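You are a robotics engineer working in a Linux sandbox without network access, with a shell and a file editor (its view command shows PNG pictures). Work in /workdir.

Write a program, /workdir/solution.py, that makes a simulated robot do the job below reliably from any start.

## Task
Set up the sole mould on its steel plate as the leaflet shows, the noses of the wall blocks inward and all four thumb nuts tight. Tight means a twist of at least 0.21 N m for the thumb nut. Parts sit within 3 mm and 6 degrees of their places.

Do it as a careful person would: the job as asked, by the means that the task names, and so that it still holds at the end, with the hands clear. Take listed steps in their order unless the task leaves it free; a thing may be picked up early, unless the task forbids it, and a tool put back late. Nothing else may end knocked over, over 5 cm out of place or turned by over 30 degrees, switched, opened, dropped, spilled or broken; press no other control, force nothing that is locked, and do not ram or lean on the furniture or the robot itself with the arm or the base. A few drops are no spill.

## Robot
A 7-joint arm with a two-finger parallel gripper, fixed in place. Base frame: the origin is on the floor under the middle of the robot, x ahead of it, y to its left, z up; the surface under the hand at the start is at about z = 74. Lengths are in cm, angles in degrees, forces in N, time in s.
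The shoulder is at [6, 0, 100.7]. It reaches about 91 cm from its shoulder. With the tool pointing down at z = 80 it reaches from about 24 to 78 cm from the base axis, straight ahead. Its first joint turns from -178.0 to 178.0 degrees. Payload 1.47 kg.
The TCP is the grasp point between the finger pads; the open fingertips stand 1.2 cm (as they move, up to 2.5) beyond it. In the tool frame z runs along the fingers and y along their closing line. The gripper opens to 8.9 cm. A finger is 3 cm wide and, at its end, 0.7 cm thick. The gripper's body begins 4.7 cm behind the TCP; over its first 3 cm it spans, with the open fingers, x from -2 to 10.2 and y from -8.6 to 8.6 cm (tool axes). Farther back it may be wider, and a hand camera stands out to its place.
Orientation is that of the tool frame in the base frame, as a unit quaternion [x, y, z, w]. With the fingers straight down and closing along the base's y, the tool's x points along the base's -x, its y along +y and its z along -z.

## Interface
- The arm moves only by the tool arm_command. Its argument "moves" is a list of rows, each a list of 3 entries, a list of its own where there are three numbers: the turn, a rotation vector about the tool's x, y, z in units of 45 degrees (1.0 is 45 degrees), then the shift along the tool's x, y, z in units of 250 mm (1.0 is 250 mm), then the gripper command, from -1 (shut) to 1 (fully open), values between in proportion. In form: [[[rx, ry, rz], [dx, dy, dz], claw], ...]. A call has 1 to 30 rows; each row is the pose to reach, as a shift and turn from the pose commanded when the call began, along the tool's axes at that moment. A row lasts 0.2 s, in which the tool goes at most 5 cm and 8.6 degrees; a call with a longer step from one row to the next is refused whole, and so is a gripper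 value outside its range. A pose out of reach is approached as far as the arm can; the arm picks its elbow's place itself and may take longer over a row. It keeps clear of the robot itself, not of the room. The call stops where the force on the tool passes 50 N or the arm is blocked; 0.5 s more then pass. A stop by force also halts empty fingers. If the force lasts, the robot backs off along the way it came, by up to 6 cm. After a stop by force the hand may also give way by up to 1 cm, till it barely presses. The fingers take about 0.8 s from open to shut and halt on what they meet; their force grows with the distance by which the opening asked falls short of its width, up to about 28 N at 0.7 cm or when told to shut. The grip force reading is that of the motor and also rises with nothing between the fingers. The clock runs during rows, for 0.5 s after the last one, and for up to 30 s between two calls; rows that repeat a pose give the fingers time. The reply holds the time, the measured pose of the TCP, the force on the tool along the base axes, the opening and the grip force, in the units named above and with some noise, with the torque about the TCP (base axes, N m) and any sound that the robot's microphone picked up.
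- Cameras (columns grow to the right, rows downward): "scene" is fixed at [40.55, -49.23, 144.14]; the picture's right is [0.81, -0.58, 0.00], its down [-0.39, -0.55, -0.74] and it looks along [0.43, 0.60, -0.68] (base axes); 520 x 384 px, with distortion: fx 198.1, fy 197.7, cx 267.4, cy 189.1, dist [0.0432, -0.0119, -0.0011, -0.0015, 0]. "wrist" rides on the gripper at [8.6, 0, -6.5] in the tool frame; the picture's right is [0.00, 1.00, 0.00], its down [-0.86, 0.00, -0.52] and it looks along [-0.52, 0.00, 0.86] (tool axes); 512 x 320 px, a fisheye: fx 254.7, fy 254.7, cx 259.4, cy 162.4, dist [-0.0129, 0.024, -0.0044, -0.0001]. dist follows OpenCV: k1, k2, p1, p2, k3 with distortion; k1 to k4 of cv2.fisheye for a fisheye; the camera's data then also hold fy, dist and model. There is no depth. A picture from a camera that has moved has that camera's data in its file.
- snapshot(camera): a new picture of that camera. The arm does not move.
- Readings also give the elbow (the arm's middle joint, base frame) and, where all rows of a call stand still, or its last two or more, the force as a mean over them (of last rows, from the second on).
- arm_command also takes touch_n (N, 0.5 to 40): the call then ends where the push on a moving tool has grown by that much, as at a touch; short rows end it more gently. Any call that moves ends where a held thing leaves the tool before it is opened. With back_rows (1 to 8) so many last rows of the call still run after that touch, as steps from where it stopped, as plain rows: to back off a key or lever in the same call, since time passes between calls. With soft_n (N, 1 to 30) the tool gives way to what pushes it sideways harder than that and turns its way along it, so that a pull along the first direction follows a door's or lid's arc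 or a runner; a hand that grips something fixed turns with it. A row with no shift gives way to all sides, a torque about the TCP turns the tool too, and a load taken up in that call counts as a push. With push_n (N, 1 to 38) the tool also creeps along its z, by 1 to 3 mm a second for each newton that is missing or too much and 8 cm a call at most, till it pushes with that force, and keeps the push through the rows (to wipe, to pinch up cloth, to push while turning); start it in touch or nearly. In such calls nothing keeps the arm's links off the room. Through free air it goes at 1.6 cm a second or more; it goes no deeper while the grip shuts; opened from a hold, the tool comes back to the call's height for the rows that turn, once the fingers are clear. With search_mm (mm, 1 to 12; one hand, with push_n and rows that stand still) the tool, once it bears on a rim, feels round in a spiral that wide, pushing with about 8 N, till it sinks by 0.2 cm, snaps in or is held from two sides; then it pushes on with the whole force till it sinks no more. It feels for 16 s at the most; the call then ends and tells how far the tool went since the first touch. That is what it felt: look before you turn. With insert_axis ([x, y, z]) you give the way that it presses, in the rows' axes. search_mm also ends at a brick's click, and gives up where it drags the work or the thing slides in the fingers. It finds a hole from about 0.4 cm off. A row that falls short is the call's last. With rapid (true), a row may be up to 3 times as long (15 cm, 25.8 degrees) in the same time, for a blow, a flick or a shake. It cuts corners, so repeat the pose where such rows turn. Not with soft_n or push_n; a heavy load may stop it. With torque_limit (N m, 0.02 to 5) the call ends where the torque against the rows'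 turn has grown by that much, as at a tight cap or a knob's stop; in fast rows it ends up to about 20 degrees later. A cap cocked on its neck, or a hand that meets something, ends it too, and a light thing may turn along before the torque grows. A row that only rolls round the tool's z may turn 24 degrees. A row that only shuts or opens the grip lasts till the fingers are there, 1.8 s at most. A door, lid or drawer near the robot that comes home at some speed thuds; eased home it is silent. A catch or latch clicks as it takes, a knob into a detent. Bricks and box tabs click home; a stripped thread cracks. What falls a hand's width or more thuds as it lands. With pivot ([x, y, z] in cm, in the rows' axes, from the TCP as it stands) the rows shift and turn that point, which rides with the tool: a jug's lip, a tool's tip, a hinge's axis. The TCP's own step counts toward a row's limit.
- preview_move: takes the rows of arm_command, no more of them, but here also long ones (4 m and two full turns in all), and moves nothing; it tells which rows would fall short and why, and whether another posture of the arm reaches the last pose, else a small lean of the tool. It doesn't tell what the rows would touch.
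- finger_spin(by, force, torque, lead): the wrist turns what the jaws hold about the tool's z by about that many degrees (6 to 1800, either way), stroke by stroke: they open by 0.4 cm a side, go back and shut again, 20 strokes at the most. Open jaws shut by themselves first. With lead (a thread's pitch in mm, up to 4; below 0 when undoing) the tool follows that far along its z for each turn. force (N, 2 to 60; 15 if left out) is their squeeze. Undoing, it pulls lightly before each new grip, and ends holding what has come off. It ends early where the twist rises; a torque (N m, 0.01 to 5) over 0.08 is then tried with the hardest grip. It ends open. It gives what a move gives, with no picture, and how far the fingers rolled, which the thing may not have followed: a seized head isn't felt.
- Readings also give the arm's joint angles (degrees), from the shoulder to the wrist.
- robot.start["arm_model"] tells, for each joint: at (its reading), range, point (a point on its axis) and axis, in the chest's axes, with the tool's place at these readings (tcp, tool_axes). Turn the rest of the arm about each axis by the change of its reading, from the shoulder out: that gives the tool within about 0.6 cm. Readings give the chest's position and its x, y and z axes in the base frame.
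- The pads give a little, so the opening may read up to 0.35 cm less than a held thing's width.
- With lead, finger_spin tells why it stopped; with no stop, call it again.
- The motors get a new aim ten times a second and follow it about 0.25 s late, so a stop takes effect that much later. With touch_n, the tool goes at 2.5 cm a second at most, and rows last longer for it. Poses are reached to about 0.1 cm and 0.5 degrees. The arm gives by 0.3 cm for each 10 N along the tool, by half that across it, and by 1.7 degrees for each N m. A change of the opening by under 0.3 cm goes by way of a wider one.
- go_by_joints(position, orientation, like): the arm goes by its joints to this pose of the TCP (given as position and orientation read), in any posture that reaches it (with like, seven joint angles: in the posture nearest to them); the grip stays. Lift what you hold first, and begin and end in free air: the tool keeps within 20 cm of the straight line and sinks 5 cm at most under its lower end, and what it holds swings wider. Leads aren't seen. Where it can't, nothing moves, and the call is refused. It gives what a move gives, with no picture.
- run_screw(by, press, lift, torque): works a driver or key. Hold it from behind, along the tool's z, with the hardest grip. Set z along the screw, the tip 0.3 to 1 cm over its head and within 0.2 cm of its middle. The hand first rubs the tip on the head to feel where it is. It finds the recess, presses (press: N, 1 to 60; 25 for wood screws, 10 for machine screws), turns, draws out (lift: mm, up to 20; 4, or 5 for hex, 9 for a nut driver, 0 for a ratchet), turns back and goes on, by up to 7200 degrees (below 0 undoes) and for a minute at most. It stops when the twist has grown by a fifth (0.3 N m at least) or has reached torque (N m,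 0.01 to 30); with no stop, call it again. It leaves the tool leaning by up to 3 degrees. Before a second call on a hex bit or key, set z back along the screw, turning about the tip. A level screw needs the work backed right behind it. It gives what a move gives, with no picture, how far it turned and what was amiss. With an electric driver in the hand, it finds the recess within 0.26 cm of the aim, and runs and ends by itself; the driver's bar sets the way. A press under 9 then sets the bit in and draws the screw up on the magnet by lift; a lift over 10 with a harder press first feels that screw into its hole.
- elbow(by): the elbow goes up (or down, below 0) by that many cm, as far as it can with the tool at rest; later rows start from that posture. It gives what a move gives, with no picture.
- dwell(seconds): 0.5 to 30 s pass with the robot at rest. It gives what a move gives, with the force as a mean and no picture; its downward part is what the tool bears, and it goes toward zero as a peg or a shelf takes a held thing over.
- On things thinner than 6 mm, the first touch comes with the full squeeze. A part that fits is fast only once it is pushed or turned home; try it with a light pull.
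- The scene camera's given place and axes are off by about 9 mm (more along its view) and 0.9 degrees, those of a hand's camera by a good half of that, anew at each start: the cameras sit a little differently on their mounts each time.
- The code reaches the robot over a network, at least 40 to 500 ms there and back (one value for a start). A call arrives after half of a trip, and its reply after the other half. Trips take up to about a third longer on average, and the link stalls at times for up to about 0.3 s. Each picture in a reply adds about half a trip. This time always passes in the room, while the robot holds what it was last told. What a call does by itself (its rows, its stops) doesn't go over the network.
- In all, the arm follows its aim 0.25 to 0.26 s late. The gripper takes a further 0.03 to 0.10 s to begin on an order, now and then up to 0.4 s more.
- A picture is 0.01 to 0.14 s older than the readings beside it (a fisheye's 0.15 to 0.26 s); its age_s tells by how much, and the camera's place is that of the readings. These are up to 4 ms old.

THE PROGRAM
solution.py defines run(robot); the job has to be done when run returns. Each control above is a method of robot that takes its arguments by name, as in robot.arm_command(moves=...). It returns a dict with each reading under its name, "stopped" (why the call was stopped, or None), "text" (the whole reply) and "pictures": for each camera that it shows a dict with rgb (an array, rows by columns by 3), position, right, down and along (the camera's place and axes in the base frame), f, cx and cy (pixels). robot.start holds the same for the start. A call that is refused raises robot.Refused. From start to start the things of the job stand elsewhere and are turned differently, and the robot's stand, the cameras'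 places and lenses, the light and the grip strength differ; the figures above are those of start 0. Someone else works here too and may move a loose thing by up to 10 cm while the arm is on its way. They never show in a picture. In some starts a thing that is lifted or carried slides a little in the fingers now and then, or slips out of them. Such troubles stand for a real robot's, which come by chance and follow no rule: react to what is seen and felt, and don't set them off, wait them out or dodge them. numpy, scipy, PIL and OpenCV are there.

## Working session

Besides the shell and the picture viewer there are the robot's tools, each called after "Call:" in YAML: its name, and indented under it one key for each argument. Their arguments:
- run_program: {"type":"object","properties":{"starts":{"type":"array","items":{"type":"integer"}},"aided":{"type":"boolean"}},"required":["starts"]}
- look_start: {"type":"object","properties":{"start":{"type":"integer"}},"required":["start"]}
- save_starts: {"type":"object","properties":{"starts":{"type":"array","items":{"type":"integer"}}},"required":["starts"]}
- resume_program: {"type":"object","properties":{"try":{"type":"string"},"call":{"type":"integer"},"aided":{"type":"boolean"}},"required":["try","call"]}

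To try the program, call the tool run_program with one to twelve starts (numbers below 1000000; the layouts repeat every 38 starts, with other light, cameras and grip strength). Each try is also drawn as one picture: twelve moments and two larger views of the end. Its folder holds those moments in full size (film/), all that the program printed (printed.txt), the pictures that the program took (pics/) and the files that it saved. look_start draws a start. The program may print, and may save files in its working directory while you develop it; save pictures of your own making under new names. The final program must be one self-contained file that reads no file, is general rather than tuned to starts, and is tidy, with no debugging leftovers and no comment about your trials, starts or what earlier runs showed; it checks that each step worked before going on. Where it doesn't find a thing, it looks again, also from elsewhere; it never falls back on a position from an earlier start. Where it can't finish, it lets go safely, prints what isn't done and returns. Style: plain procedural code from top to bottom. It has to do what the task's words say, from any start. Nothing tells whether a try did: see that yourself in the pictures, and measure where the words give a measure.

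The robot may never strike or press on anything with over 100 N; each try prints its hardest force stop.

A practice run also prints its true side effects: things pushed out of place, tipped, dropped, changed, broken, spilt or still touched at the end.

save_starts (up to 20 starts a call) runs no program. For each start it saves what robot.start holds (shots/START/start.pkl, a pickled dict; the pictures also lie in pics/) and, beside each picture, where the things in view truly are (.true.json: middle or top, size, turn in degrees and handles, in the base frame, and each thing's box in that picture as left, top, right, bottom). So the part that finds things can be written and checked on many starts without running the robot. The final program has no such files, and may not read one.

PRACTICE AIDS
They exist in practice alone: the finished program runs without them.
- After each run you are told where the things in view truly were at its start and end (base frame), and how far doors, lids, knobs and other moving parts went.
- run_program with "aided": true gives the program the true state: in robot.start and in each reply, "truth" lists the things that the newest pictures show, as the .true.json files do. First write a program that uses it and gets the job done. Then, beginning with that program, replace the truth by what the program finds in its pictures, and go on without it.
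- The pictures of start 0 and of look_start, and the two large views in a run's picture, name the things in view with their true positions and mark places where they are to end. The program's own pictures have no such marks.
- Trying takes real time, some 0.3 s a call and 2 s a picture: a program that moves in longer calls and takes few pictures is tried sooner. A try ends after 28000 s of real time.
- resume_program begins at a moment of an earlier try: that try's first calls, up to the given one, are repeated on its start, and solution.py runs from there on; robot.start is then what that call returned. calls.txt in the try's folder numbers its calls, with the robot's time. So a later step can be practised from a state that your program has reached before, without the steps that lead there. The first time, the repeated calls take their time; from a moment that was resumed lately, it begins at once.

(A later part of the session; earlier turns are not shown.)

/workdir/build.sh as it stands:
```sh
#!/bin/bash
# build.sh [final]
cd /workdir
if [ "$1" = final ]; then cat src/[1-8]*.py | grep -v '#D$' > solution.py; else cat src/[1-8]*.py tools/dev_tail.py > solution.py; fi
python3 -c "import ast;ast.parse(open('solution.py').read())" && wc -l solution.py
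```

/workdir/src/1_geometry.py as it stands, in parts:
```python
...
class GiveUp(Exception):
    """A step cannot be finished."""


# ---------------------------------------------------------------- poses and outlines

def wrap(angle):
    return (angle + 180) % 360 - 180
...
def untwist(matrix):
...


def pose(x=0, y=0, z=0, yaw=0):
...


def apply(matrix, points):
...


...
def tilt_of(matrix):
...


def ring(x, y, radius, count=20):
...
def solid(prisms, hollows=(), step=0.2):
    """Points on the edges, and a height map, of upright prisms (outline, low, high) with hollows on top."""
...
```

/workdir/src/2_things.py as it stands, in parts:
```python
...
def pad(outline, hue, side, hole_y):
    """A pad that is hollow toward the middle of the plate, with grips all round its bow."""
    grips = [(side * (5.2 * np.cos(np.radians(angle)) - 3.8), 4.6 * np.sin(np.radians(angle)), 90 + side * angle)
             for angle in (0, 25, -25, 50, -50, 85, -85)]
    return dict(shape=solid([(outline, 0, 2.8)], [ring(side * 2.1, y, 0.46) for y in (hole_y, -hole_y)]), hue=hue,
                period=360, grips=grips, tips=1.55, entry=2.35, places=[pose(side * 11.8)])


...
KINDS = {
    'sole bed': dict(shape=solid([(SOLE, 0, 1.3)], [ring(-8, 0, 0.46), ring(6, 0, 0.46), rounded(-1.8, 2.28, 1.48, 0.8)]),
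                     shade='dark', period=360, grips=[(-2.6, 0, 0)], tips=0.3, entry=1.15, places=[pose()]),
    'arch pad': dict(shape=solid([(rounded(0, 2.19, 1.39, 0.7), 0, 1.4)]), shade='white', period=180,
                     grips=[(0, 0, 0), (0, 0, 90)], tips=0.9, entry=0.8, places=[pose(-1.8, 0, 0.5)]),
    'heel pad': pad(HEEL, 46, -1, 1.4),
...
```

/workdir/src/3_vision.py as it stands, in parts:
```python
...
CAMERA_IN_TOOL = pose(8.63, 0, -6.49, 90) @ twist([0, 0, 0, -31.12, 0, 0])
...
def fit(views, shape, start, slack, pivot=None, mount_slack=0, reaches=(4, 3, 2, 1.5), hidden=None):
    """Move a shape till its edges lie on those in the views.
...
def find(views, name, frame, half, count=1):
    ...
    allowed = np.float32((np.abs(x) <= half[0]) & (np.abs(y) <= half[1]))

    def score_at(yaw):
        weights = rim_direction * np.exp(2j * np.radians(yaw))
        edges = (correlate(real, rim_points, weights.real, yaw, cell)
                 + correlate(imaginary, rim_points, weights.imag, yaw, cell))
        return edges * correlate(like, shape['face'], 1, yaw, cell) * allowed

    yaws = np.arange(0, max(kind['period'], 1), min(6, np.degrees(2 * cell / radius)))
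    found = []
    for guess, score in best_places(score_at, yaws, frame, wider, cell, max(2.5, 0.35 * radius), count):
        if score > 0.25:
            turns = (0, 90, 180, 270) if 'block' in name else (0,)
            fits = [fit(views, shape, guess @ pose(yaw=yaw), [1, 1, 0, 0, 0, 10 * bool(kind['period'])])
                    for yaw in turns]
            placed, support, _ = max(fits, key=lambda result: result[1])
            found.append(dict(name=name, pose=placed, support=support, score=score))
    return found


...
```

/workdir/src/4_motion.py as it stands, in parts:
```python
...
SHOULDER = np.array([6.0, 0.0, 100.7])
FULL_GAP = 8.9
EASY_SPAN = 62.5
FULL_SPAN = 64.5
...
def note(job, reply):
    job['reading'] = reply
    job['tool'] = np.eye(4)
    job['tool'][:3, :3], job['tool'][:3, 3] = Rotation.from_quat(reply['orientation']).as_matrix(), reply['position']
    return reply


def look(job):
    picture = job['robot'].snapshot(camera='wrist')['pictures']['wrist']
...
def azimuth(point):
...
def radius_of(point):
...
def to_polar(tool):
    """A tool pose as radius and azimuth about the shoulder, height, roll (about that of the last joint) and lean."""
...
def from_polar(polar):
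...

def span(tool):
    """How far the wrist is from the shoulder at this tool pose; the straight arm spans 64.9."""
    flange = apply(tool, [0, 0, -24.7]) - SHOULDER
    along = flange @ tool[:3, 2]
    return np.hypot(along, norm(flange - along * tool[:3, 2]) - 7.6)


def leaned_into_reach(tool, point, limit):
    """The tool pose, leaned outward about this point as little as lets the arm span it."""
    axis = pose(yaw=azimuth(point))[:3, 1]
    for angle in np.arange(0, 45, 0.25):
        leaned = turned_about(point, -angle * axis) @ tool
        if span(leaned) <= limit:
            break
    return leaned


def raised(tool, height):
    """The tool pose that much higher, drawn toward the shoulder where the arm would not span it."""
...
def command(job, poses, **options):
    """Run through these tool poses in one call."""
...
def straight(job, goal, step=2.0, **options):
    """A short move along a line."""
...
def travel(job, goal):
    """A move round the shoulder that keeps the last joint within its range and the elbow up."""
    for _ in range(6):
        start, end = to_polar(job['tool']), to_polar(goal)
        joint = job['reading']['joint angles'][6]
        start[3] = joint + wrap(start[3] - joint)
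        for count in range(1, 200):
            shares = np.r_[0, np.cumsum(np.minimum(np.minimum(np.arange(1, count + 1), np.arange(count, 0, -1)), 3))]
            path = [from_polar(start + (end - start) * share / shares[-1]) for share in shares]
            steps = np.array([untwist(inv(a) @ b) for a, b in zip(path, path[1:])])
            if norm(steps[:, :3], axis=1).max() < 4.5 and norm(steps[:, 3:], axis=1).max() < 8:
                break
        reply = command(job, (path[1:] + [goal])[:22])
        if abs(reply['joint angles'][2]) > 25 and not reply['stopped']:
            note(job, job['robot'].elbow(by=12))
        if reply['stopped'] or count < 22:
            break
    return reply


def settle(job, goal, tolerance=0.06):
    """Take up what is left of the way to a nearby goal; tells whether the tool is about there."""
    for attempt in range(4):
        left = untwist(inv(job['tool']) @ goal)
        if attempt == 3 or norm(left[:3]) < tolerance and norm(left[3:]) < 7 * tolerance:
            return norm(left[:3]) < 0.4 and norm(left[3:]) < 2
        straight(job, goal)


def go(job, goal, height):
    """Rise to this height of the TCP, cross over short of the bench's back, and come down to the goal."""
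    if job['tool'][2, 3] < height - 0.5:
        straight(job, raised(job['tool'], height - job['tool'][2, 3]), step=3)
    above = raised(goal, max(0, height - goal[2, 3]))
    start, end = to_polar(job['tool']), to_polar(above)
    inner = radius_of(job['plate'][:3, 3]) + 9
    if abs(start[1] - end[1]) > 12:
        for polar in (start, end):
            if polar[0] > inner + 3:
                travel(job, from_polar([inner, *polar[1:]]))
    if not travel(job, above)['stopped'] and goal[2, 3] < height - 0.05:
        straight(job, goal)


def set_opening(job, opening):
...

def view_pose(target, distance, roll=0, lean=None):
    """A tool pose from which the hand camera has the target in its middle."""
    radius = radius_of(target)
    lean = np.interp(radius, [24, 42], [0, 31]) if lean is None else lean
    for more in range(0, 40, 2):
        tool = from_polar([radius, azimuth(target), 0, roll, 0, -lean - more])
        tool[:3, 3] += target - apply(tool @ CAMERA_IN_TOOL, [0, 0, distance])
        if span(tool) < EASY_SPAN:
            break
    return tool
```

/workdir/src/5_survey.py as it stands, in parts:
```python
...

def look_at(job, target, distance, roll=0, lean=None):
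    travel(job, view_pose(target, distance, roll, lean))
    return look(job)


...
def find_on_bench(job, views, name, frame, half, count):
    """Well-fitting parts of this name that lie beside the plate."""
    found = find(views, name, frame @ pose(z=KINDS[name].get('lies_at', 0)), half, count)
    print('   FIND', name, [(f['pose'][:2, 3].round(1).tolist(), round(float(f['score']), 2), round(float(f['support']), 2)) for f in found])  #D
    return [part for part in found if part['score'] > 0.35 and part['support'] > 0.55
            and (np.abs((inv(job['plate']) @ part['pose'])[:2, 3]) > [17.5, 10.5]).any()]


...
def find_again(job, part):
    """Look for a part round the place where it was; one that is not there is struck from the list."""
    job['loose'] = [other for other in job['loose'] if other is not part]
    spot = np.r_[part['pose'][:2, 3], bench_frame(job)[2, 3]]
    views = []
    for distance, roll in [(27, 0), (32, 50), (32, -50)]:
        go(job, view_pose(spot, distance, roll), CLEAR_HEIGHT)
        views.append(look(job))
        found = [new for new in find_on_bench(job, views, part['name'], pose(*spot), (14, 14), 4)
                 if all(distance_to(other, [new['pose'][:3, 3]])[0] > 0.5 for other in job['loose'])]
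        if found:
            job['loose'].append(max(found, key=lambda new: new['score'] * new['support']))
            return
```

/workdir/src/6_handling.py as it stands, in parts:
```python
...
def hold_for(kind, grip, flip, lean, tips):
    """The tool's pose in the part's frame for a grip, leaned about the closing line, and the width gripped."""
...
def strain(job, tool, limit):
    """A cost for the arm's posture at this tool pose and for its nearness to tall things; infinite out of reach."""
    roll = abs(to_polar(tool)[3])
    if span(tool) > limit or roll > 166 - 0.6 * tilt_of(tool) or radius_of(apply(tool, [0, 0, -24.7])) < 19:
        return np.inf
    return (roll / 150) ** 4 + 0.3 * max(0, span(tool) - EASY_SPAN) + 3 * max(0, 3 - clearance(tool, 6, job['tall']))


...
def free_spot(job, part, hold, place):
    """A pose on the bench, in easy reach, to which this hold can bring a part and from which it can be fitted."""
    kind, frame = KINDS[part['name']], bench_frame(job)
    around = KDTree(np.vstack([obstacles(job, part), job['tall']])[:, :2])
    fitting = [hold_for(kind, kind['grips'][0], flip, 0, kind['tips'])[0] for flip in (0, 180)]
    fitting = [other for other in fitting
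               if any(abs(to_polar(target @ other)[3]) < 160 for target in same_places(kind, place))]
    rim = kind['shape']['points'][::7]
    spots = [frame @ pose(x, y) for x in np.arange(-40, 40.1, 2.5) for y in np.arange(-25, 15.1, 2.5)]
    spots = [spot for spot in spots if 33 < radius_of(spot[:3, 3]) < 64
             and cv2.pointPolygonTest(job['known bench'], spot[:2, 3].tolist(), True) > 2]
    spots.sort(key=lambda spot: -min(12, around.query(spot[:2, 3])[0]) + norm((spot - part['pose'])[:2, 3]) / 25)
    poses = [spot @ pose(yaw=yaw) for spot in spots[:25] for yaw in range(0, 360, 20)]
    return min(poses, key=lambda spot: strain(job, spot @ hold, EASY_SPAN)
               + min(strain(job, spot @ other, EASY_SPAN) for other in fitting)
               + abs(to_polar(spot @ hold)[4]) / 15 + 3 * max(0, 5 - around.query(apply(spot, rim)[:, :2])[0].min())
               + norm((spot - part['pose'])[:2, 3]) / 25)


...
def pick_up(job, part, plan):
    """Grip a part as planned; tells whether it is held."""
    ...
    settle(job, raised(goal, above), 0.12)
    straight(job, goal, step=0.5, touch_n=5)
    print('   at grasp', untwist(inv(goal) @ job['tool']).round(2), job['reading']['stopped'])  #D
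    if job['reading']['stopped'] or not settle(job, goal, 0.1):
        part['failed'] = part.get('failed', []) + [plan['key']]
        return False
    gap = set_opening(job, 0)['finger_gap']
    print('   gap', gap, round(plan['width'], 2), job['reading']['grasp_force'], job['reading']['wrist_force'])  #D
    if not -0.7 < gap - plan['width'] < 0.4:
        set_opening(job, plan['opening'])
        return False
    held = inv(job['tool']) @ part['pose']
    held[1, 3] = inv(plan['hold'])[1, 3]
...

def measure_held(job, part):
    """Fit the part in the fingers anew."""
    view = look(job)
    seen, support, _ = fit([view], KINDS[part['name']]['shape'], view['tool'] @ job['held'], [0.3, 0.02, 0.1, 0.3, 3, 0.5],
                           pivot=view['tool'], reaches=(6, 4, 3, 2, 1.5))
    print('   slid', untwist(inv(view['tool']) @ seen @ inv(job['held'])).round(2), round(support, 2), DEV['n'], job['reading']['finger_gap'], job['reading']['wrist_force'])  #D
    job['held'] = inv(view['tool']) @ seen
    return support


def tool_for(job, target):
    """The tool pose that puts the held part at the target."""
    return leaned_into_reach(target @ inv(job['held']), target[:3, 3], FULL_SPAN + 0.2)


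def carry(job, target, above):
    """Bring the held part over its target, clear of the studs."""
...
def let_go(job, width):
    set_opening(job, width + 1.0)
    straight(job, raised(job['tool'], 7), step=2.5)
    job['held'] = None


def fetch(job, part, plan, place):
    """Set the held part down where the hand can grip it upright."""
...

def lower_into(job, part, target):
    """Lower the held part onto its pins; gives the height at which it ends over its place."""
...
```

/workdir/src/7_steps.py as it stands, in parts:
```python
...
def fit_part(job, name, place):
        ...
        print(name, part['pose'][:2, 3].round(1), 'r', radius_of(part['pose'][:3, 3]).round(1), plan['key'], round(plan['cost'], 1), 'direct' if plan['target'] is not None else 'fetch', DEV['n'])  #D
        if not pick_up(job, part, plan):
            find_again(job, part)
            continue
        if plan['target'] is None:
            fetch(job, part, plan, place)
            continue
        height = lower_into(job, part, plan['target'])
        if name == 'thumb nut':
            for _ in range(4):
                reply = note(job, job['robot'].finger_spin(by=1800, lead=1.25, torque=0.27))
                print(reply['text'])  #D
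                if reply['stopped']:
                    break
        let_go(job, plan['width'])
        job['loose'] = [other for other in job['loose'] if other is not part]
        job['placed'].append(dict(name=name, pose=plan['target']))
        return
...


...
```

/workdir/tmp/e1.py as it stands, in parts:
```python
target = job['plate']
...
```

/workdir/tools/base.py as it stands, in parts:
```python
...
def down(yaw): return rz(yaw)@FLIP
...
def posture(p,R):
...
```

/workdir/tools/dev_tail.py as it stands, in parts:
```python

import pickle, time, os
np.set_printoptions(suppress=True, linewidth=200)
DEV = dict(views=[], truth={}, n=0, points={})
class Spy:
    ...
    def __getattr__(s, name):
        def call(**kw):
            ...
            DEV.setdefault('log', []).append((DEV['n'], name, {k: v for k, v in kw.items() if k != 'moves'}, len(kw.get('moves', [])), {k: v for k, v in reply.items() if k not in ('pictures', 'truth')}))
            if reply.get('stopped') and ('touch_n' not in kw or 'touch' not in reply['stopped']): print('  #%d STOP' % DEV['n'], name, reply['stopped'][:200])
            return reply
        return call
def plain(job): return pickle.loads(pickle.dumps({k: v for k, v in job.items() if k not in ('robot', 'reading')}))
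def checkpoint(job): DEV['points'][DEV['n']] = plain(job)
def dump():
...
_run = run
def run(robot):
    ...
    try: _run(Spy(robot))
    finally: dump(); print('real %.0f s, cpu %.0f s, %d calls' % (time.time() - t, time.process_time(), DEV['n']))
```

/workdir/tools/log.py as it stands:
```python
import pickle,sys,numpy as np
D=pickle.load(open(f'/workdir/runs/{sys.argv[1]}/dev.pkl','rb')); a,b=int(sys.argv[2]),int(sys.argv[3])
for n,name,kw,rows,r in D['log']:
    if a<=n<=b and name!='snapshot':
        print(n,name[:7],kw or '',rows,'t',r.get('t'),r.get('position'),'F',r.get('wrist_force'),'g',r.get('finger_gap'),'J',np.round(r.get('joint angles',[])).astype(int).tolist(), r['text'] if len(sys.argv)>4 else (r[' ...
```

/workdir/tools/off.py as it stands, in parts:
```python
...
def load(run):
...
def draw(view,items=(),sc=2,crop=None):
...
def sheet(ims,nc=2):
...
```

View /workdir/tmp/a.png

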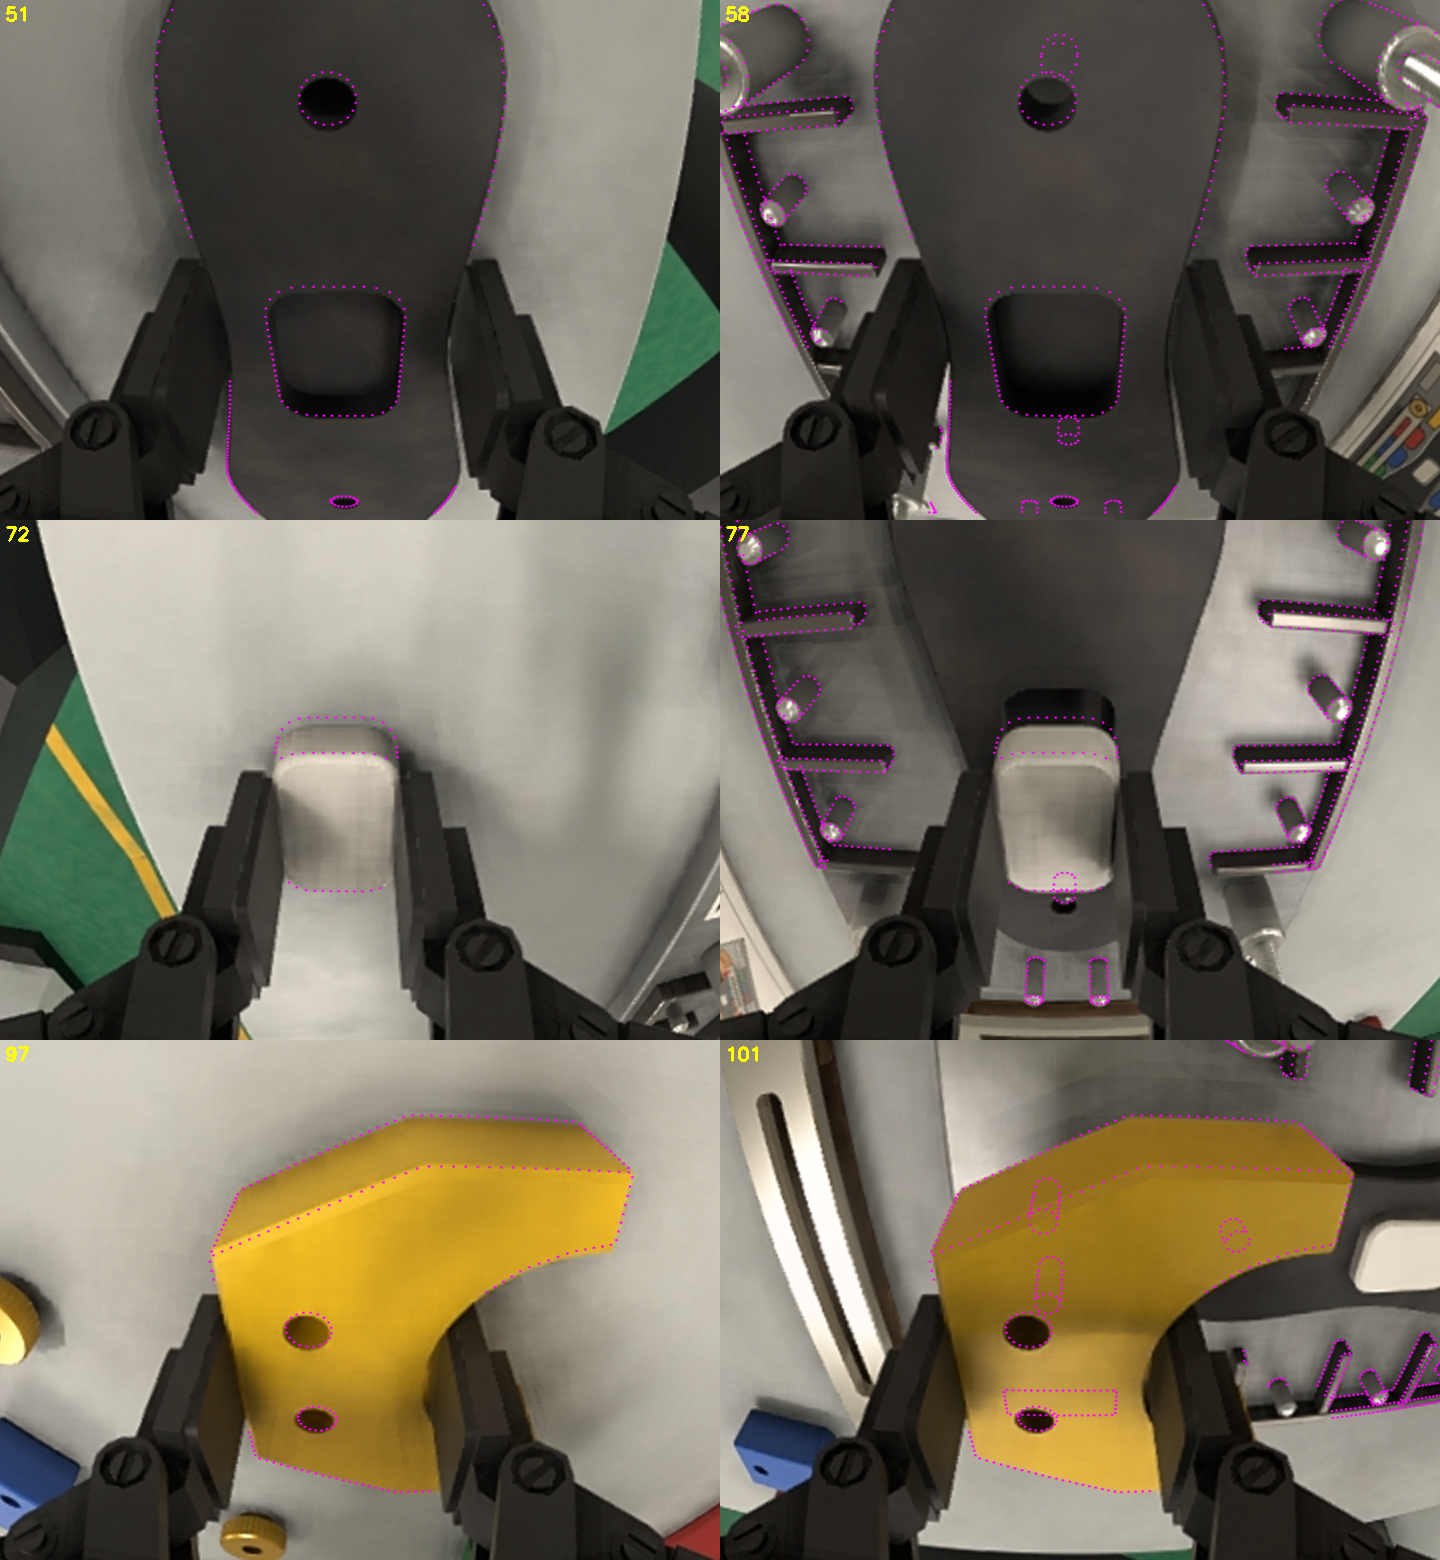

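```bash
cd /workdir && python3 - <<'E'
s=open('src/1_geometry.py').read()
s=s.replace('''    """A step cannot be finished."""
''','''    """A step cannot be finished."""


class Slipped(Exception):
    """The held part has left the fingers."""
''')
open('src/1_geometry.py','w').write(s)

s=open('src/2_things.py').read()
a=s.index("    \"\"\"A pad that is hollow"); b=s.index("    return dict(shape=solid([(outline, 0, 2.8)], [ring(side")
s=s[:a]+'''    """A pad that is hollow toward the middle of the plate; it can be gripped by its back or by a horn."""
    grips = [(side * 1.5, 0, 90), (side * -3.6, 4, 0), (side * -3.6, -4, 0)]
'''+s[b:]
open('src/2_things.py','w').write(s)

s=open('src/4_motion.py').read()
s=s.replace('''reply['position']
    return reply
''','''reply['position']
    if job['held'] is not None and (reply['finger_gap'] < 0.8 or 'left the tool' in (reply['stopped'] or '')):
        raise Slipped
    return reply
''')
a=s.index("def span(tool)"); b=s.index("def leaned_into_reach")
s=s[:a]+'''def wrist_of(tool):
    """Where the wrist is, from the shoulder, at this tool pose."""
    flange = apply(tool, [0, 0, -24.7]) - SHOULDER
    across = flange - (flange @ tool[:3, 2]) * tool[:3, 2]
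    return flange - 7.6 * across / norm(across)


def span(tool):
    """How far the arm must stretch for this tool pose; the straight arm spans 64.9."""
    return norm(wrist_of(tool))


def wrist_bend(tool):
    """About how far the wrist is bent down at this tool pose; near 0 it would flip over."""
    wrist = wrist_of(tool)
    inner = np.arccos(np.clip((wrist @ wrist + FOREARM ** 2 - UPPER_ARM ** 2) / (2 * norm(wrist) * FOREARM), -1, 1))
    lean = np.arcsin(tool[:2, 2] @ wrist[:2] / norm(wrist[:2]))
    return 77.25 + np.degrees(np.arcsin(wrist[2] / norm(wrist)) - inner - lean)


'''+s[b:]
s=s.replace("FULL_GAP = 8.9\n","UPPER_ARM, FOREARM = 29.77, 35.12\nFULL_GAP = 8.9\n")
s=s.replace('''        if abs(reply['joint angles'][2]) > 25 and not reply['stopped']:
            note(job, job['robot'].elbow(by=12))
''','')
s=s.replace('''range and the elbow up."""
''','''range."""
''')
s=s.replace('''def settle(job''','''def untwine(job):
    """In free air, bring an arm whose elbow has wandered sideways back into its plain posture."""
    joints, polar = job['reading']['joint angles'], to_polar(job['tool'])
    if abs(joints[2]) > 20 or abs(joints[4]) > 80:
        plain = [polar[1], joints[1], 0, joints[3], 0, wrist_bend(job['tool']), polar[3]]
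        try:
            note(job, job['robot'].go_by_joints(position=job['tool'][:3, 3].tolist(), like=np.array(plain).tolist(),
                                                orientation=Rotation.from_matrix(job['tool'][:3, :3]).as_quat().tolist()))
        except job['robot'].Refused:
            note(job, job['robot'].elbow(by=12))
        print('   untwine', np.round(joints), np.round(plain), np.round(job['reading']['joint angles']), DEV['n'])  #D


def settle(job''')
s=s.replace('''    if not travel(job, above)['stopped'] and goal[2, 3] < height - 0.05:
        straight(job, goal)
''','''    if travel(job, above)['stopped']:
        return
    if job['held'] is None:
        untwine(job)
    if goal[2, 3] < height - 0.05:
        straight(job, goal)
''')
a=s.index("def view_pose(")
s=s[:a]+'''def view_pose(target, distance, roll=0, lean=31):
    """A tool pose, leaned outward as near to lean as suits the arm, from which the camera has the target in its middle."""
    tools = []
    for angle in sorted(range(-10, 70), key=lambda angle: abs(angle - lean)):
        tools.append(from_polar([radius_of(target), azimuth(target), 0, roll, 0, -angle]))
        tools[-1][:3, 3] += target - apply(tools[-1] @ CAMERA_IN_TOOL, [0, 0, distance])
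        if span(tools[-1]) < EASY_SPAN and wrist_bend(tools[-1]) > 18:
            return tools[-1]
    return min(tools, key=span)


'''
open('src/4_motion.py','w').write(s)

s=open('src/5_survey.py').read()
s=s.replace('''def look_at(job, target, distance, roll=0, lean=None):
    travel(job, view_pose(target, distance, roll, lean))
''','''def look_at(job, target, distance, roll=0, lean=31):
    travel(job, view_pose(target, distance, roll, lean))
    untwine(job)
''')
open('src/5_survey.py','w').write(s)

s=open('src/6_handling.py').read()
s=s.replace("or radius_of(apply(tool, [0, 0, -24.7])) < 19:","or wrist_bend(tool) < 13 + 0.25 * tilt_of(tool):")
s=s.replace("    spots.sort(key=lambda spot: -min(12, around.query(spot[:2, 3])[0]) + norm((spot - part['pose'])[:2, 3]) / 25)\n",
"    room = norm(rim[:, :2], axis=1).max() + 3\n    spots.sort(key=lambda spot: 8 * max(0, room - around.query(spot[:2, 3])[0]) + norm((spot - part['pose'])[:2, 3]))\n")
s=s.replace("if 33 < radius_of(spot[:3, 3]) < 64","if 44 < radius_of(spot[:3, 3]) < 66")
s=s.replace("3 * max(0, 5 - around.query(apply(spot, rim)[:, :2])[0].min())\n               + norm((spot - part['pose'])[:2, 3]) / 25)","3 * max(0, 3.5 - around.query(apply(spot, rim)[:, :2])[0].min())\n               + norm((spot - part['pose'])[:2, 3]) / 15)")
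s=s.replace("if not -0.7 < gap - plan['width'] < 0.4:","if not -0.7 < gap - plan['width'] < 0.6:")
a=s.index("def measure_held"); b=s.index("def tool_for")
s=s[:a]+'''def measure_held(job, part):
    """Fit the part in the fingers anew: as it was gripped, or slid and tilted if that matches much better."""
    shape, view = KINDS[part['name']]['shape'], look(job)
    start = view['tool'] @ job['held']
    seen, support, _ = fit([view], shape, start, [0.2, 0.02, 0, 0, 0, 0.5], pivot=view['tool'])
    slid, better, _ = fit([view], shape, start, [0.5, 0.02, 0.3, 0.3, 5, 0.5], pivot=view['tool'], reaches=(8, 6, 4, 3, 2, 1.5))
    print('   hold', untwist(inv(view['tool']) @ seen @ inv(job['held'])).round(2), round(support, 2), untwist(inv(view['tool']) @ slid @ inv(job['held'])).round(2), round(better, 2), DEV['n'], job['reading']['finger_gap'], job['reading']['wrist_force'][2])  #D
    job['held'] = inv(view['tool']) @ (slid if better > support + 0.2 else seen)
    return max(support, better)


'''+s[b:]
s=s.replace('''    set_opening(job, width + 1.0)
    straight(job, raised(job['tool'], 7), step=2.5)
    job['held'] = None
''','''    job['held'] = None
    set_opening(job, width + 1.0)
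    straight(job, raised(job['tool'], 7), step=2.5)
''')
a=s.index("def lower_into")
s=s[:a]+'''def height_over(job, target):
    return (job['tool'] @ job['held'])[2, 3] - target[2, 3]


def lower_into(job, part, target):
    """Lower the held part onto its pins, feeling for them if need be; tells whether it is down."""
    entry = KINDS[part['name']]['entry']
    carry(job, target, entry + 0.8)
    for _ in range(4):
        measure_held(job, part)
        settle(job, tool_for(job, pose(z=entry + 0.2) @ target))
        print('   hover', untwist(inv(target) @ job['tool'] @ job['held']).round(2))  #D
        if part['name'] == 'thumb nut':  #D
            straight(job, tool_for(job, pose(z=0.5) @ target), step=0.2, touch_n=4)  #D
            print('   down', untwist(inv(target) @ job['tool'] @ job['held']).round(2), job['reading']['wrist_force'], DEV['n'])  #D
            return True  #D
        straight(job, tool_for(job, pose(z=-0.3) @ target), step=0.2, soft_n=1.5, touch_n=12)
        print('   down', untwist(inv(target) @ job['tool'] @ job['held']).round(2), job['reading']['wrist_force'], DEV['n'])  #D
        if height_over(job, target) > 0.25:
            command(job, [job['tool']] * 3, push_n=12, search_mm=4)
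            print('   search', untwist(inv(target) @ job['tool'] @ job['held']).round(2), job['reading']['wrist_force'], DEV['n'], job['reading']['stopped'][:90])  #D
        if height_over(job, target) < 0.25:
            return True
        straight(job, raised(job['tool'], entry + 0.8 - height_over(job, target)), step=0.5)
    return False


'''
open('src/6_handling.py','w').write(s)

s=open('src/7_steps.py').read()
a=s.index("        if not pick_up(job, part, plan):"); b=s.index("        if name == 'thumb nut':")
s=s[:a]+'''        try:
            if not pick_up(job, part, plan):
                find_again(job, part)
                continue
            if plan['target'] is None:
                fetch(job, part, plan, place)
                continue
            if not lower_into(job, part, plan['target']):
                raise GiveUp(f'the {name} does not go into its place')
        except Slipped:
            part['pose'], job['held'] = job['tool'] @ job['held'], None
            print('   SLIPPED', untwist(part['pose']).round(1), DEV['n'])  #D
            find_again(job, part)
            continue
        job['held'] = None
'''+s[b:]
s=s.replace("                print(reply['text'])  #D","                print('   spin', untwist(inv(plan['target']) @ job['tool'] @ inv(plan['hold'])).round(2), DEV['n'], reply['stopped'], '|', extra(reply))  #D")
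open('src/7_steps.py','w').write(s)
s=open('tools/dev_tail.py').read()
s=s.replace("if reply.get('stopped') and ('touch_n' not in kw or 'touch' not in reply['stopped']):","if reply.get('stopped') and not ('as much as was asked' in reply['stopped'] or 'search_mm' in kw or name == 'finger_spin'):")
s=s.replace("def plain(job)","""def extra(reply): return ' / '.join(l for l in reply['text'].split('\\n') if not l.startswith(('t:', 'position', 'orientation', 'wrist_force', 'torque:', 'finger_gap', 'grasp_force', 'joint', 'elbow', 'chest')))
def plain(job)""")
s=s.replace("            return reply\n        return call","            if 'out of reach' in reply['text']: print('  #%d' % DEV['n'], extra(reply)[:170])\n            if 'sound' in reply['text'] or 'heard' in reply['text']: print('  #%d' % DEV['n'], extra(reply)[:170])\n            return reply\n        return call")
open('tools/dev_tail.py','w').write(s)
s=open('src/3_vision.py').read()
s=s.replace("    yaws = np.arange(0, max(kind['period'], 1), min(6, np.degrees(2 * cell / radius)))","    yaws = np.arange(0, max(kind['period'], 1), min(8, np.degrees(2.5 * cell / radius)))")
s=s.replace("        if score > 0.25:","        if score > 0.33:")
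open('src/3_vision.py','w').write(s)
E
./build.sh; cat > tmp/t5.py <<'E'
exec(open('/workdir/tools/off.py').read())
D=pickle.load(open('runs/009_start12/dev.pkl','rb'))
for n,name,kw,rows,r in D['log'][:135:6]:
    if 'orientation' in r:
        j=dict(held=None); note(j,r); print(n,round(wrist_bend(j['tool'])),np.round(r['joint angles']),round(to_polar(j['tool'])[3]))
for n,k in KINDS.items(): print(n,[round(float(hold_for(k,g,0,0,k['tips'])[1]),2) for g in k['grips']][:3])
E
python3 tmp/t5.py
```

```text
1108 solution.py
1 37 [ 13. -20.   0. 134.   1.  37.  -6.] -6
13 60 [ 14.  26.  19.  95. -10.  60.   6.] 0
19 64 [  5.  24.  24.  94. -11.  64.  62.] 55
25 29 [ 44.  21.  30. 101. -20.  30.  13.] 0
43 44 [  2. -13.  18. 148.   6.  44.  69.] 73
49 24 [  1.   5.  18. 151.  -4.  24.  76.] 73
55 47 [  4.  23.  31. 113. -16.  48. -91.] -102
61 39 [ 23.  26.  11. 115. -10.  40. -95.] -102
67 30 [ 31. -12.  24. 162.  10.  30. -86.] -79
73 42 [ 32. -23.  22. 159.  12.  43. -87.] -78
79 44 [ 17.  26.  15. 112.  -4.  44.  78.] 77
85 57 [ 26.  25.  49. 106. -20.  60. -37.] -51
91 44 [ 48.  29.  36. 110. -23.  47. -72.] -88
103 45 [ 34.  21.  11. 116.  -5.  45.   4.] 0
109 17 [  2.  19.   8. 116.  21.  18. -37.] -17
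115 36 [  7.  68.   4.  48.  11.  36. -28.] -17
121 36 [16. 52. -6. 61.  8. 36. -3.] 0
133 40 [  7.  65.   4.  47.   9.  40. -25.] -17
sole bed [5.22]
arch pad [2.78, 4.38]
heel pad [4.51, 1.92, 1.92]
toe pad [4.68, 2.2, 2.2]
red wall block [5.3, 3.96]
blue wall block [5.4, 3.96]
green wall block [4.6, 3.96]
slotted cover [3.16]
thumb nut [2.74, 2.74, 2.74]
```

Call:
run_program:
  starts: [12]
  aided: true

```text
start 12: the program crashed; ended at 246 s after 120 calls; force stops 0; side effects: none; picture: runs/011_start12/film.png
truly, at the start (base frame, cm): mould plate middle [52.2, 26.9, 77.1], turned -45.0 degrees; sole bed middle [38.3, 14.6, 74.6], turned 127.0 degrees; arch pad middle [24.6, 24.2, 74.7], turned -50.0 degrees; heel pad middle [15.2, 55.0, 75.4], turned 78.0 degrees; toe pad middle [88.1, 18.0, 75.4], turned -12.0 degrees; red wall block middle [89.0, -13.2, 75.4], turned 90.0 degrees; blue wall block middle [74.2, -2.2, 75.4], turned 153.0 degrees; green wall block middle [68.2, -19.5, 75.4], turned -15.0 degrees; slotted cover middle [70.2, 9.8, 75.4], turned 37.0 degrees; red wall block middle [14.6, 33.3, 75.4], turned -8.0 degrees; blue wall block middle [21.3, 37.4, 75.4], turned 35.0 degrees; green wall block middle [31.5, 57.7, 75.4], turned -100.0 degrees; slotted cover middle [35.5, 41.8, 75.4], turned 47.0 degrees; thumb nut middle [26.1, 47.1, 74.7], turned 142.0 degrees; thumb nut middle [13.0, 43.4, 74.7], turned 160.0 degrees; thumb nut middle [53.4, 4.6, 74.7], turned -178.0 degrees
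truly, at the end (base frame, cm): mould plate middle [52.2, 26.9, 77.1], turned -45.0 degrees; sole bed middle [52.3, 27.0, 76.0], turned -45.0 degrees; heel pad middle [15.2, 55.0, 75.4], turned 78.0 degrees; toe pad middle [88.1, 18.0, 75.4], turned -12.0 degrees; red wall block middle [89.0, -13.2, 75.4], turned 90.0 degrees; blue wall block middle [74.2, -2.2, 75.4], turned 153.0 degrees; green wall block middle [68.2, -19.5, 75.4], turned -15.0 degrees; slotted cover middle [70.2, 9.8, 75.4], turned 37.0 degrees; red wall block middle [14.6, 33.3, 75.4], turned -8.0 degrees; blue wall block middle [21.3, 37.4, 75.4], turned 35.0 degrees; slotted cover middle [35.5, 41.8, 75.4], turned 47.0 degrees; thumb nut middle [26.1, 47.1, 74.7], turned 142.0 degrees; thumb nut middle [13.0, 43.4, 74.7], turned 160.0 degrees; thumb nut middle [53.4, 4.6, 74.7], turned -178.0 degrees; thumb nut middle [67.1, -5.4, 74.7], turned -3.0 degrees; cover rest middle [70.2, 9.8, 74.5], turned 37.0 degrees
e is now the measured one
   SLIPPED [ 49.7  28.5  81.5   0.2   0.3 -37.1] 74
   FIND arch pad []
   FIND arch pad [([48.9, 23.7], 0.36, 0.33)]
   FIND arch pad [([45.1, 28.0], 0.44, 0.31), ([49.3, 23.9], 0.36, 0.3)]
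   FIND arch pad [([45.6, 29.9], 0.86, 0.29), ([67.3, 29.4], 0.59, 0.34), ([57.0, 49.2], 0.45, 0.38), ([40.4, 33.2], 0.44, 0.17)]
   FIND heel pad [([15.3, 55.1], 0.82, 0.96)]
   FIND toe pad [([88.2, 18.0], 0.79, 0.91)]
   FIND red wall block [([14.6, 33.4], 0.78, 0.95), ([89.1, -13.2], 0.76, 0.97)]
   FIND blue wall block [([74.3, -2.2], 0.75, 0.9), ([21.3, 37.5], 0.71, 0.93)]
   FIND green wall block [([31.5, 57.8], 0.68, 0.98), ([68.2, -19.5], 0.67, 0.97)]
   FIND slotted cover [([35.5, 41.8], 0.72, 0.87), ([70.3, 9.9], 0.68, 0.86), ([-0.8, 57.8], 0.53, 0.48), ([7.8, 66.3], 0.51, 0.41), ([71.8, 13.6], 0.51, 0.34)]
   FIND thumb nut [([13.0, 43.4], 0.74, 0.86), ([26.1, 47.2], 0.73, 0.82), ([53.5, 4.6], 0.71, 0.84), ([67.1, -5.3], 0.65, 0.81), ([46.5, 30.0], 0.34, 0.25)]
MISSING {'arch pad': 1}
   FIND arch pad [([45.7, 30.3], 0.86, 0.31), ([66.7, 29.8], 0.53, 0.39), ([56.8, 49.3], 0.45, 0.38), ([110.0, 18.2], 0.42, 0.75)]
   FIND heel pad [([15.2, 55.1], 0.8, 0.97)]
   FIND toe pad [([88.2, 18.0], 0.79, 0.9)]
   FIND red wall block [([14.6, 33.4], 0.78, 0.98), ([89.1, -13.2], 0.75, 0.98), ([41.3, 66.9], 0.35, 0.29)]
   FIND blue wall block [([74.3, -2.2], 0.76, 0.95), ([21.3, 37.5], 0.73, 0.93)]
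   FIND green wall block [([31.5, 57.8], 0.69, 0.97), ([68.2, -19.5], 0.67, 0.94)]
   FIND slotted cover [([70.3, 9.9], 0.7, 0.87), ([35.5, 41.8], 0.7, 0.86), ([8.0, 66.7], 0.53, 0.43), ([-1.0, 57.7], 0.52, 0.38), ([70.9, 12.9], 0.51, 0.35)]
   FIND thumb nut [([13.0, 43.6], 0.74, 0.84), ([53.4, 4.6], 0.73, 0.84), ([26.1, 47.2], 0.71, 0.85), ([67.1, -5.3], 0.63, 0.84)]
MISSING {}
real 336 s, cpu 137 s, 120 calls
Traceback (most recent call last):
  File "solution.py", line 1107, in run
    try: _run(Spy(robot))
         ~~~~^^^^^^^^^^^^
  File "solution.py", line 1070, in run
    fit_part(job, name, job['plate'] @ place)
    ~~~~~~~~^^^^^^^^^^^^^^^^^^^^^^^^^^^^^^^^^
  File "solution.py", line 1028, in fit_part
    raise GiveUp(f'the {name} cannot be gripped where it lies')
<run_path>.GiveUp: the arch pad cannot be gripped where it lies
```

```bash
cd /workdir && grep -v FIND runs/011_start12/printed.txt | head -24 | cut -c1-200; python3 tools/log.py 011_start12 69 75; cat > tools/pics.py <<'E'
exec(open('/workdir/tools/off.py').read())
D=pickle.load(open(f'/workdir/runs/{sys.argv[1]}/dev.pkl','rb')); ns=[int(a) for a in sys.argv[3:]]; sc=float(sys.argv[2])
ims=[]
for n in ns:
    v=min(D['views'],key=lambda v:abs(v['n']-n)); ims.append(draw(dict(lens=v['picture'],n=v['n']),sc=sc))
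sheet(ims,min(len(ims),int(3/sc) or 1))
E
python3 tools/pics.py 011_start12 1 68 72 77 80 82 84
```

```text
PLATE [ 53.   27.9  75.4   0.    0.  -44. ] 0.6345092
   untwine [   9.   13.   27.  112.   -7.   57. -121.] [  35.   13.    0.  112.    0.   56. -126.] [  34.   12.    1.  112.   -0.   56. -126.] 9
   untwine [ 67. -30.  20. 153.  22.  26. -16.] [ 86. -30.   0. 153.   0.  24.  -0.] [ 85. -29.   2. 154.   1.  24.  -1.] 22
   untwine [ 35.  31. -27.  86.  22.  36. -13.] [14. 31.  0. 86.  0. 34.  0.] [12. 28.  3. 87. -2. 34.  1.] 35
PLATE [ 52.25  26.98  75.39   0.     0.   -45.04] 0.6875034 [np.float64(0.83), np.float64(0.7)] [ 0.51  0.42  0.3  -0.7   0.15  0.05]
MISSING {}
sole bed [38.4 14.7] r 35.5 (0, 0, 0) 0.3 direct 40
   measure [-0.   -0.01  0.    0.    0.   -0.06] 0.85 43
   measure [-0.11  0.05  0.    0.    0.   -0.01] 0.78 45
   at grasp [ 0.09  0.03 -0.07  0.05  0.1  -0.03] None
   gap 5.51 5.22 22.3 [0.9, -0.5, 0.2]
   held [-0.07  0.   -0.02 -0.05 -0.1  -0.41] 0.65 50
   hold [-0.   -0.01 -0.    0.   -0.   -0.04] 0.75 [-0.04 -0.01 -0.06 -0.08  0.81  0.03] 0.7 55 5.51 -1.3
   hover [ 0.04 -0.02  1.36  0.09 -0.21  0.46]
   down [-0.02  0.03  0.04 -0.01 -0.25 -0.16] [0.5, -1.1, 3.3] 59
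arch pad [24.6 24.2] r 30.5 (0, 180, 0) 0.1 direct 61
   untwine [ 20. -32.  32. 154.  20.  55. -95.] [ 53. -32.   0. 154.   0.  53. -79.] [ 50. -28.   3. 155.   2.  52. -80.] 64
   measure [ 0.09 -0.04  0.    0.    0.   -2.55] 0.75 66
   measure [0.   0.   0.   0.   0.   0.41] 0.64 68
   at grasp [-0.04 -0.03 -0.07 -0.35 -0.21 -0.02] None
   gap 2.79 2.78 23.1 [-0.5, -0.5, 0.4]
   held [0.02 0.06 0.1  0.35 0.21 0.49] 0.64 72
  #74 STOP arm_command stopped in row 22: the held thing left the tool; the commanded pose is now the measured one
   SLIPPED [ 49.7  28.5  81.5   0.2   0.3 -37.1] 74
69 arm_com  2 t 136.7 [24.5, 24.27, 79.84] F [-0.4, -0.6, 0.0] g 4.56 J [49, -12, 4, 162, 2, 30, -78] 
70 arm_com {'touch_n': 5} 6 t 138.7 [24.55, 24.27, 77.47] F [0.4, -0.1, 0.1] g 4.56 J [48, -6, 5, 163, 1, 23, -77] 
71 arm_com  2 t 140.1 [24.55, 24.27, 77.5] F [-0.5, -0.5, 0.4] g 2.79 J [48, -6, 5, 163, 1, 24, -77] 
73 arm_com  4 t 141.6 [24.59, 24.19, 85.09] F [0.3, 0.4, 0.1] g 2.79 J [49, -22, 4, 159, 2, 42, -79] 
74 arm_com  22 t 147.2 [49.73, 28.56, 84.97] F [0.5, -0.7, -0.3] g 0.0 J [34, 18, -1, 114, 1, 48, 69] stopped in row 22: the held thing left the tool; the commanded pose is now the measured one
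75 arm_com  3 t 148.4 [49.72, 28.56, 89.94] F [0.4, 0.7, 0.3] g 0.0 J [34, 14, -1, 111, 1, 56, 69] 
```

View /workdir/tmp/a.png

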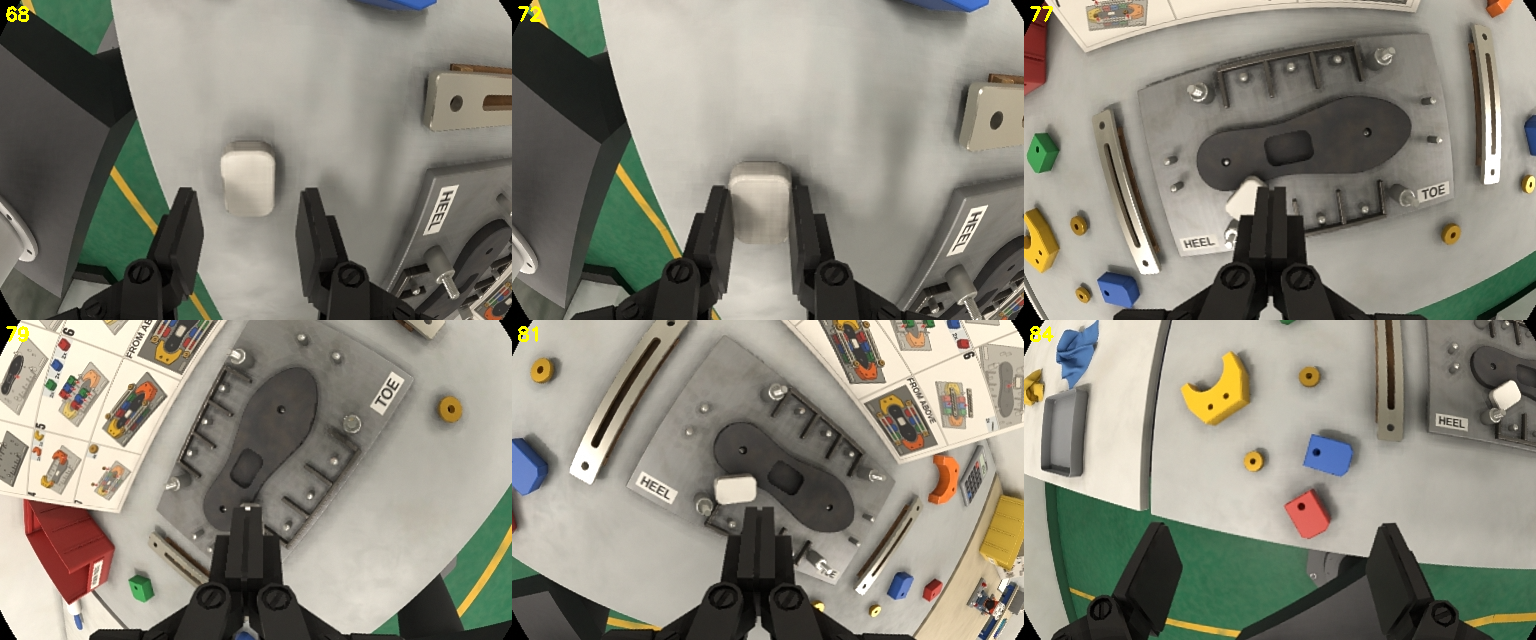

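```bash
cd /workdir && python3 - <<'E'
s=open('src/5_survey.py').read()
s=s.replace("if part['score'] > 0.35 and part['support'] > 0.55\n","if part['score'] > 0.38 and part['support'] > 0.55 and radius_of(part['pose'][:3, 3]) < 92\n")
s=s.replace("    views = []\n    for distance, roll in [(27, 0)","    views, job['opening'] = [], FULL_GAP\n    for distance, roll in [(27, 0)")
s=s.replace("    print('   FIND', name,","    if len(views) < 5: print('   FIND', name,")
open('src/5_survey.py','w').write(s)
s=open('tools/dev_tail.py').read()
s=s.replace("    try: _run(Spy(robot))\n","    so = sys.stdout; sys.stdout = open('log.txt', 'w', buffering=1)\n    try: _run(Spy(robot))\n    except Exception as e:\n        traceback.print_exc(file=sys.stdout); print('EXC', repr(e)[:200], file=so)\n")
s=s.replace("finally: dump(); print(","finally: sys.stdout = so; dump(); print(").replace("import pickle, time, os","import pickle, time, os, sys, traceback")
open('tools/dev_tail.py','w').write(s)
E
./build.sh
```

```text
1111 solution.py
```

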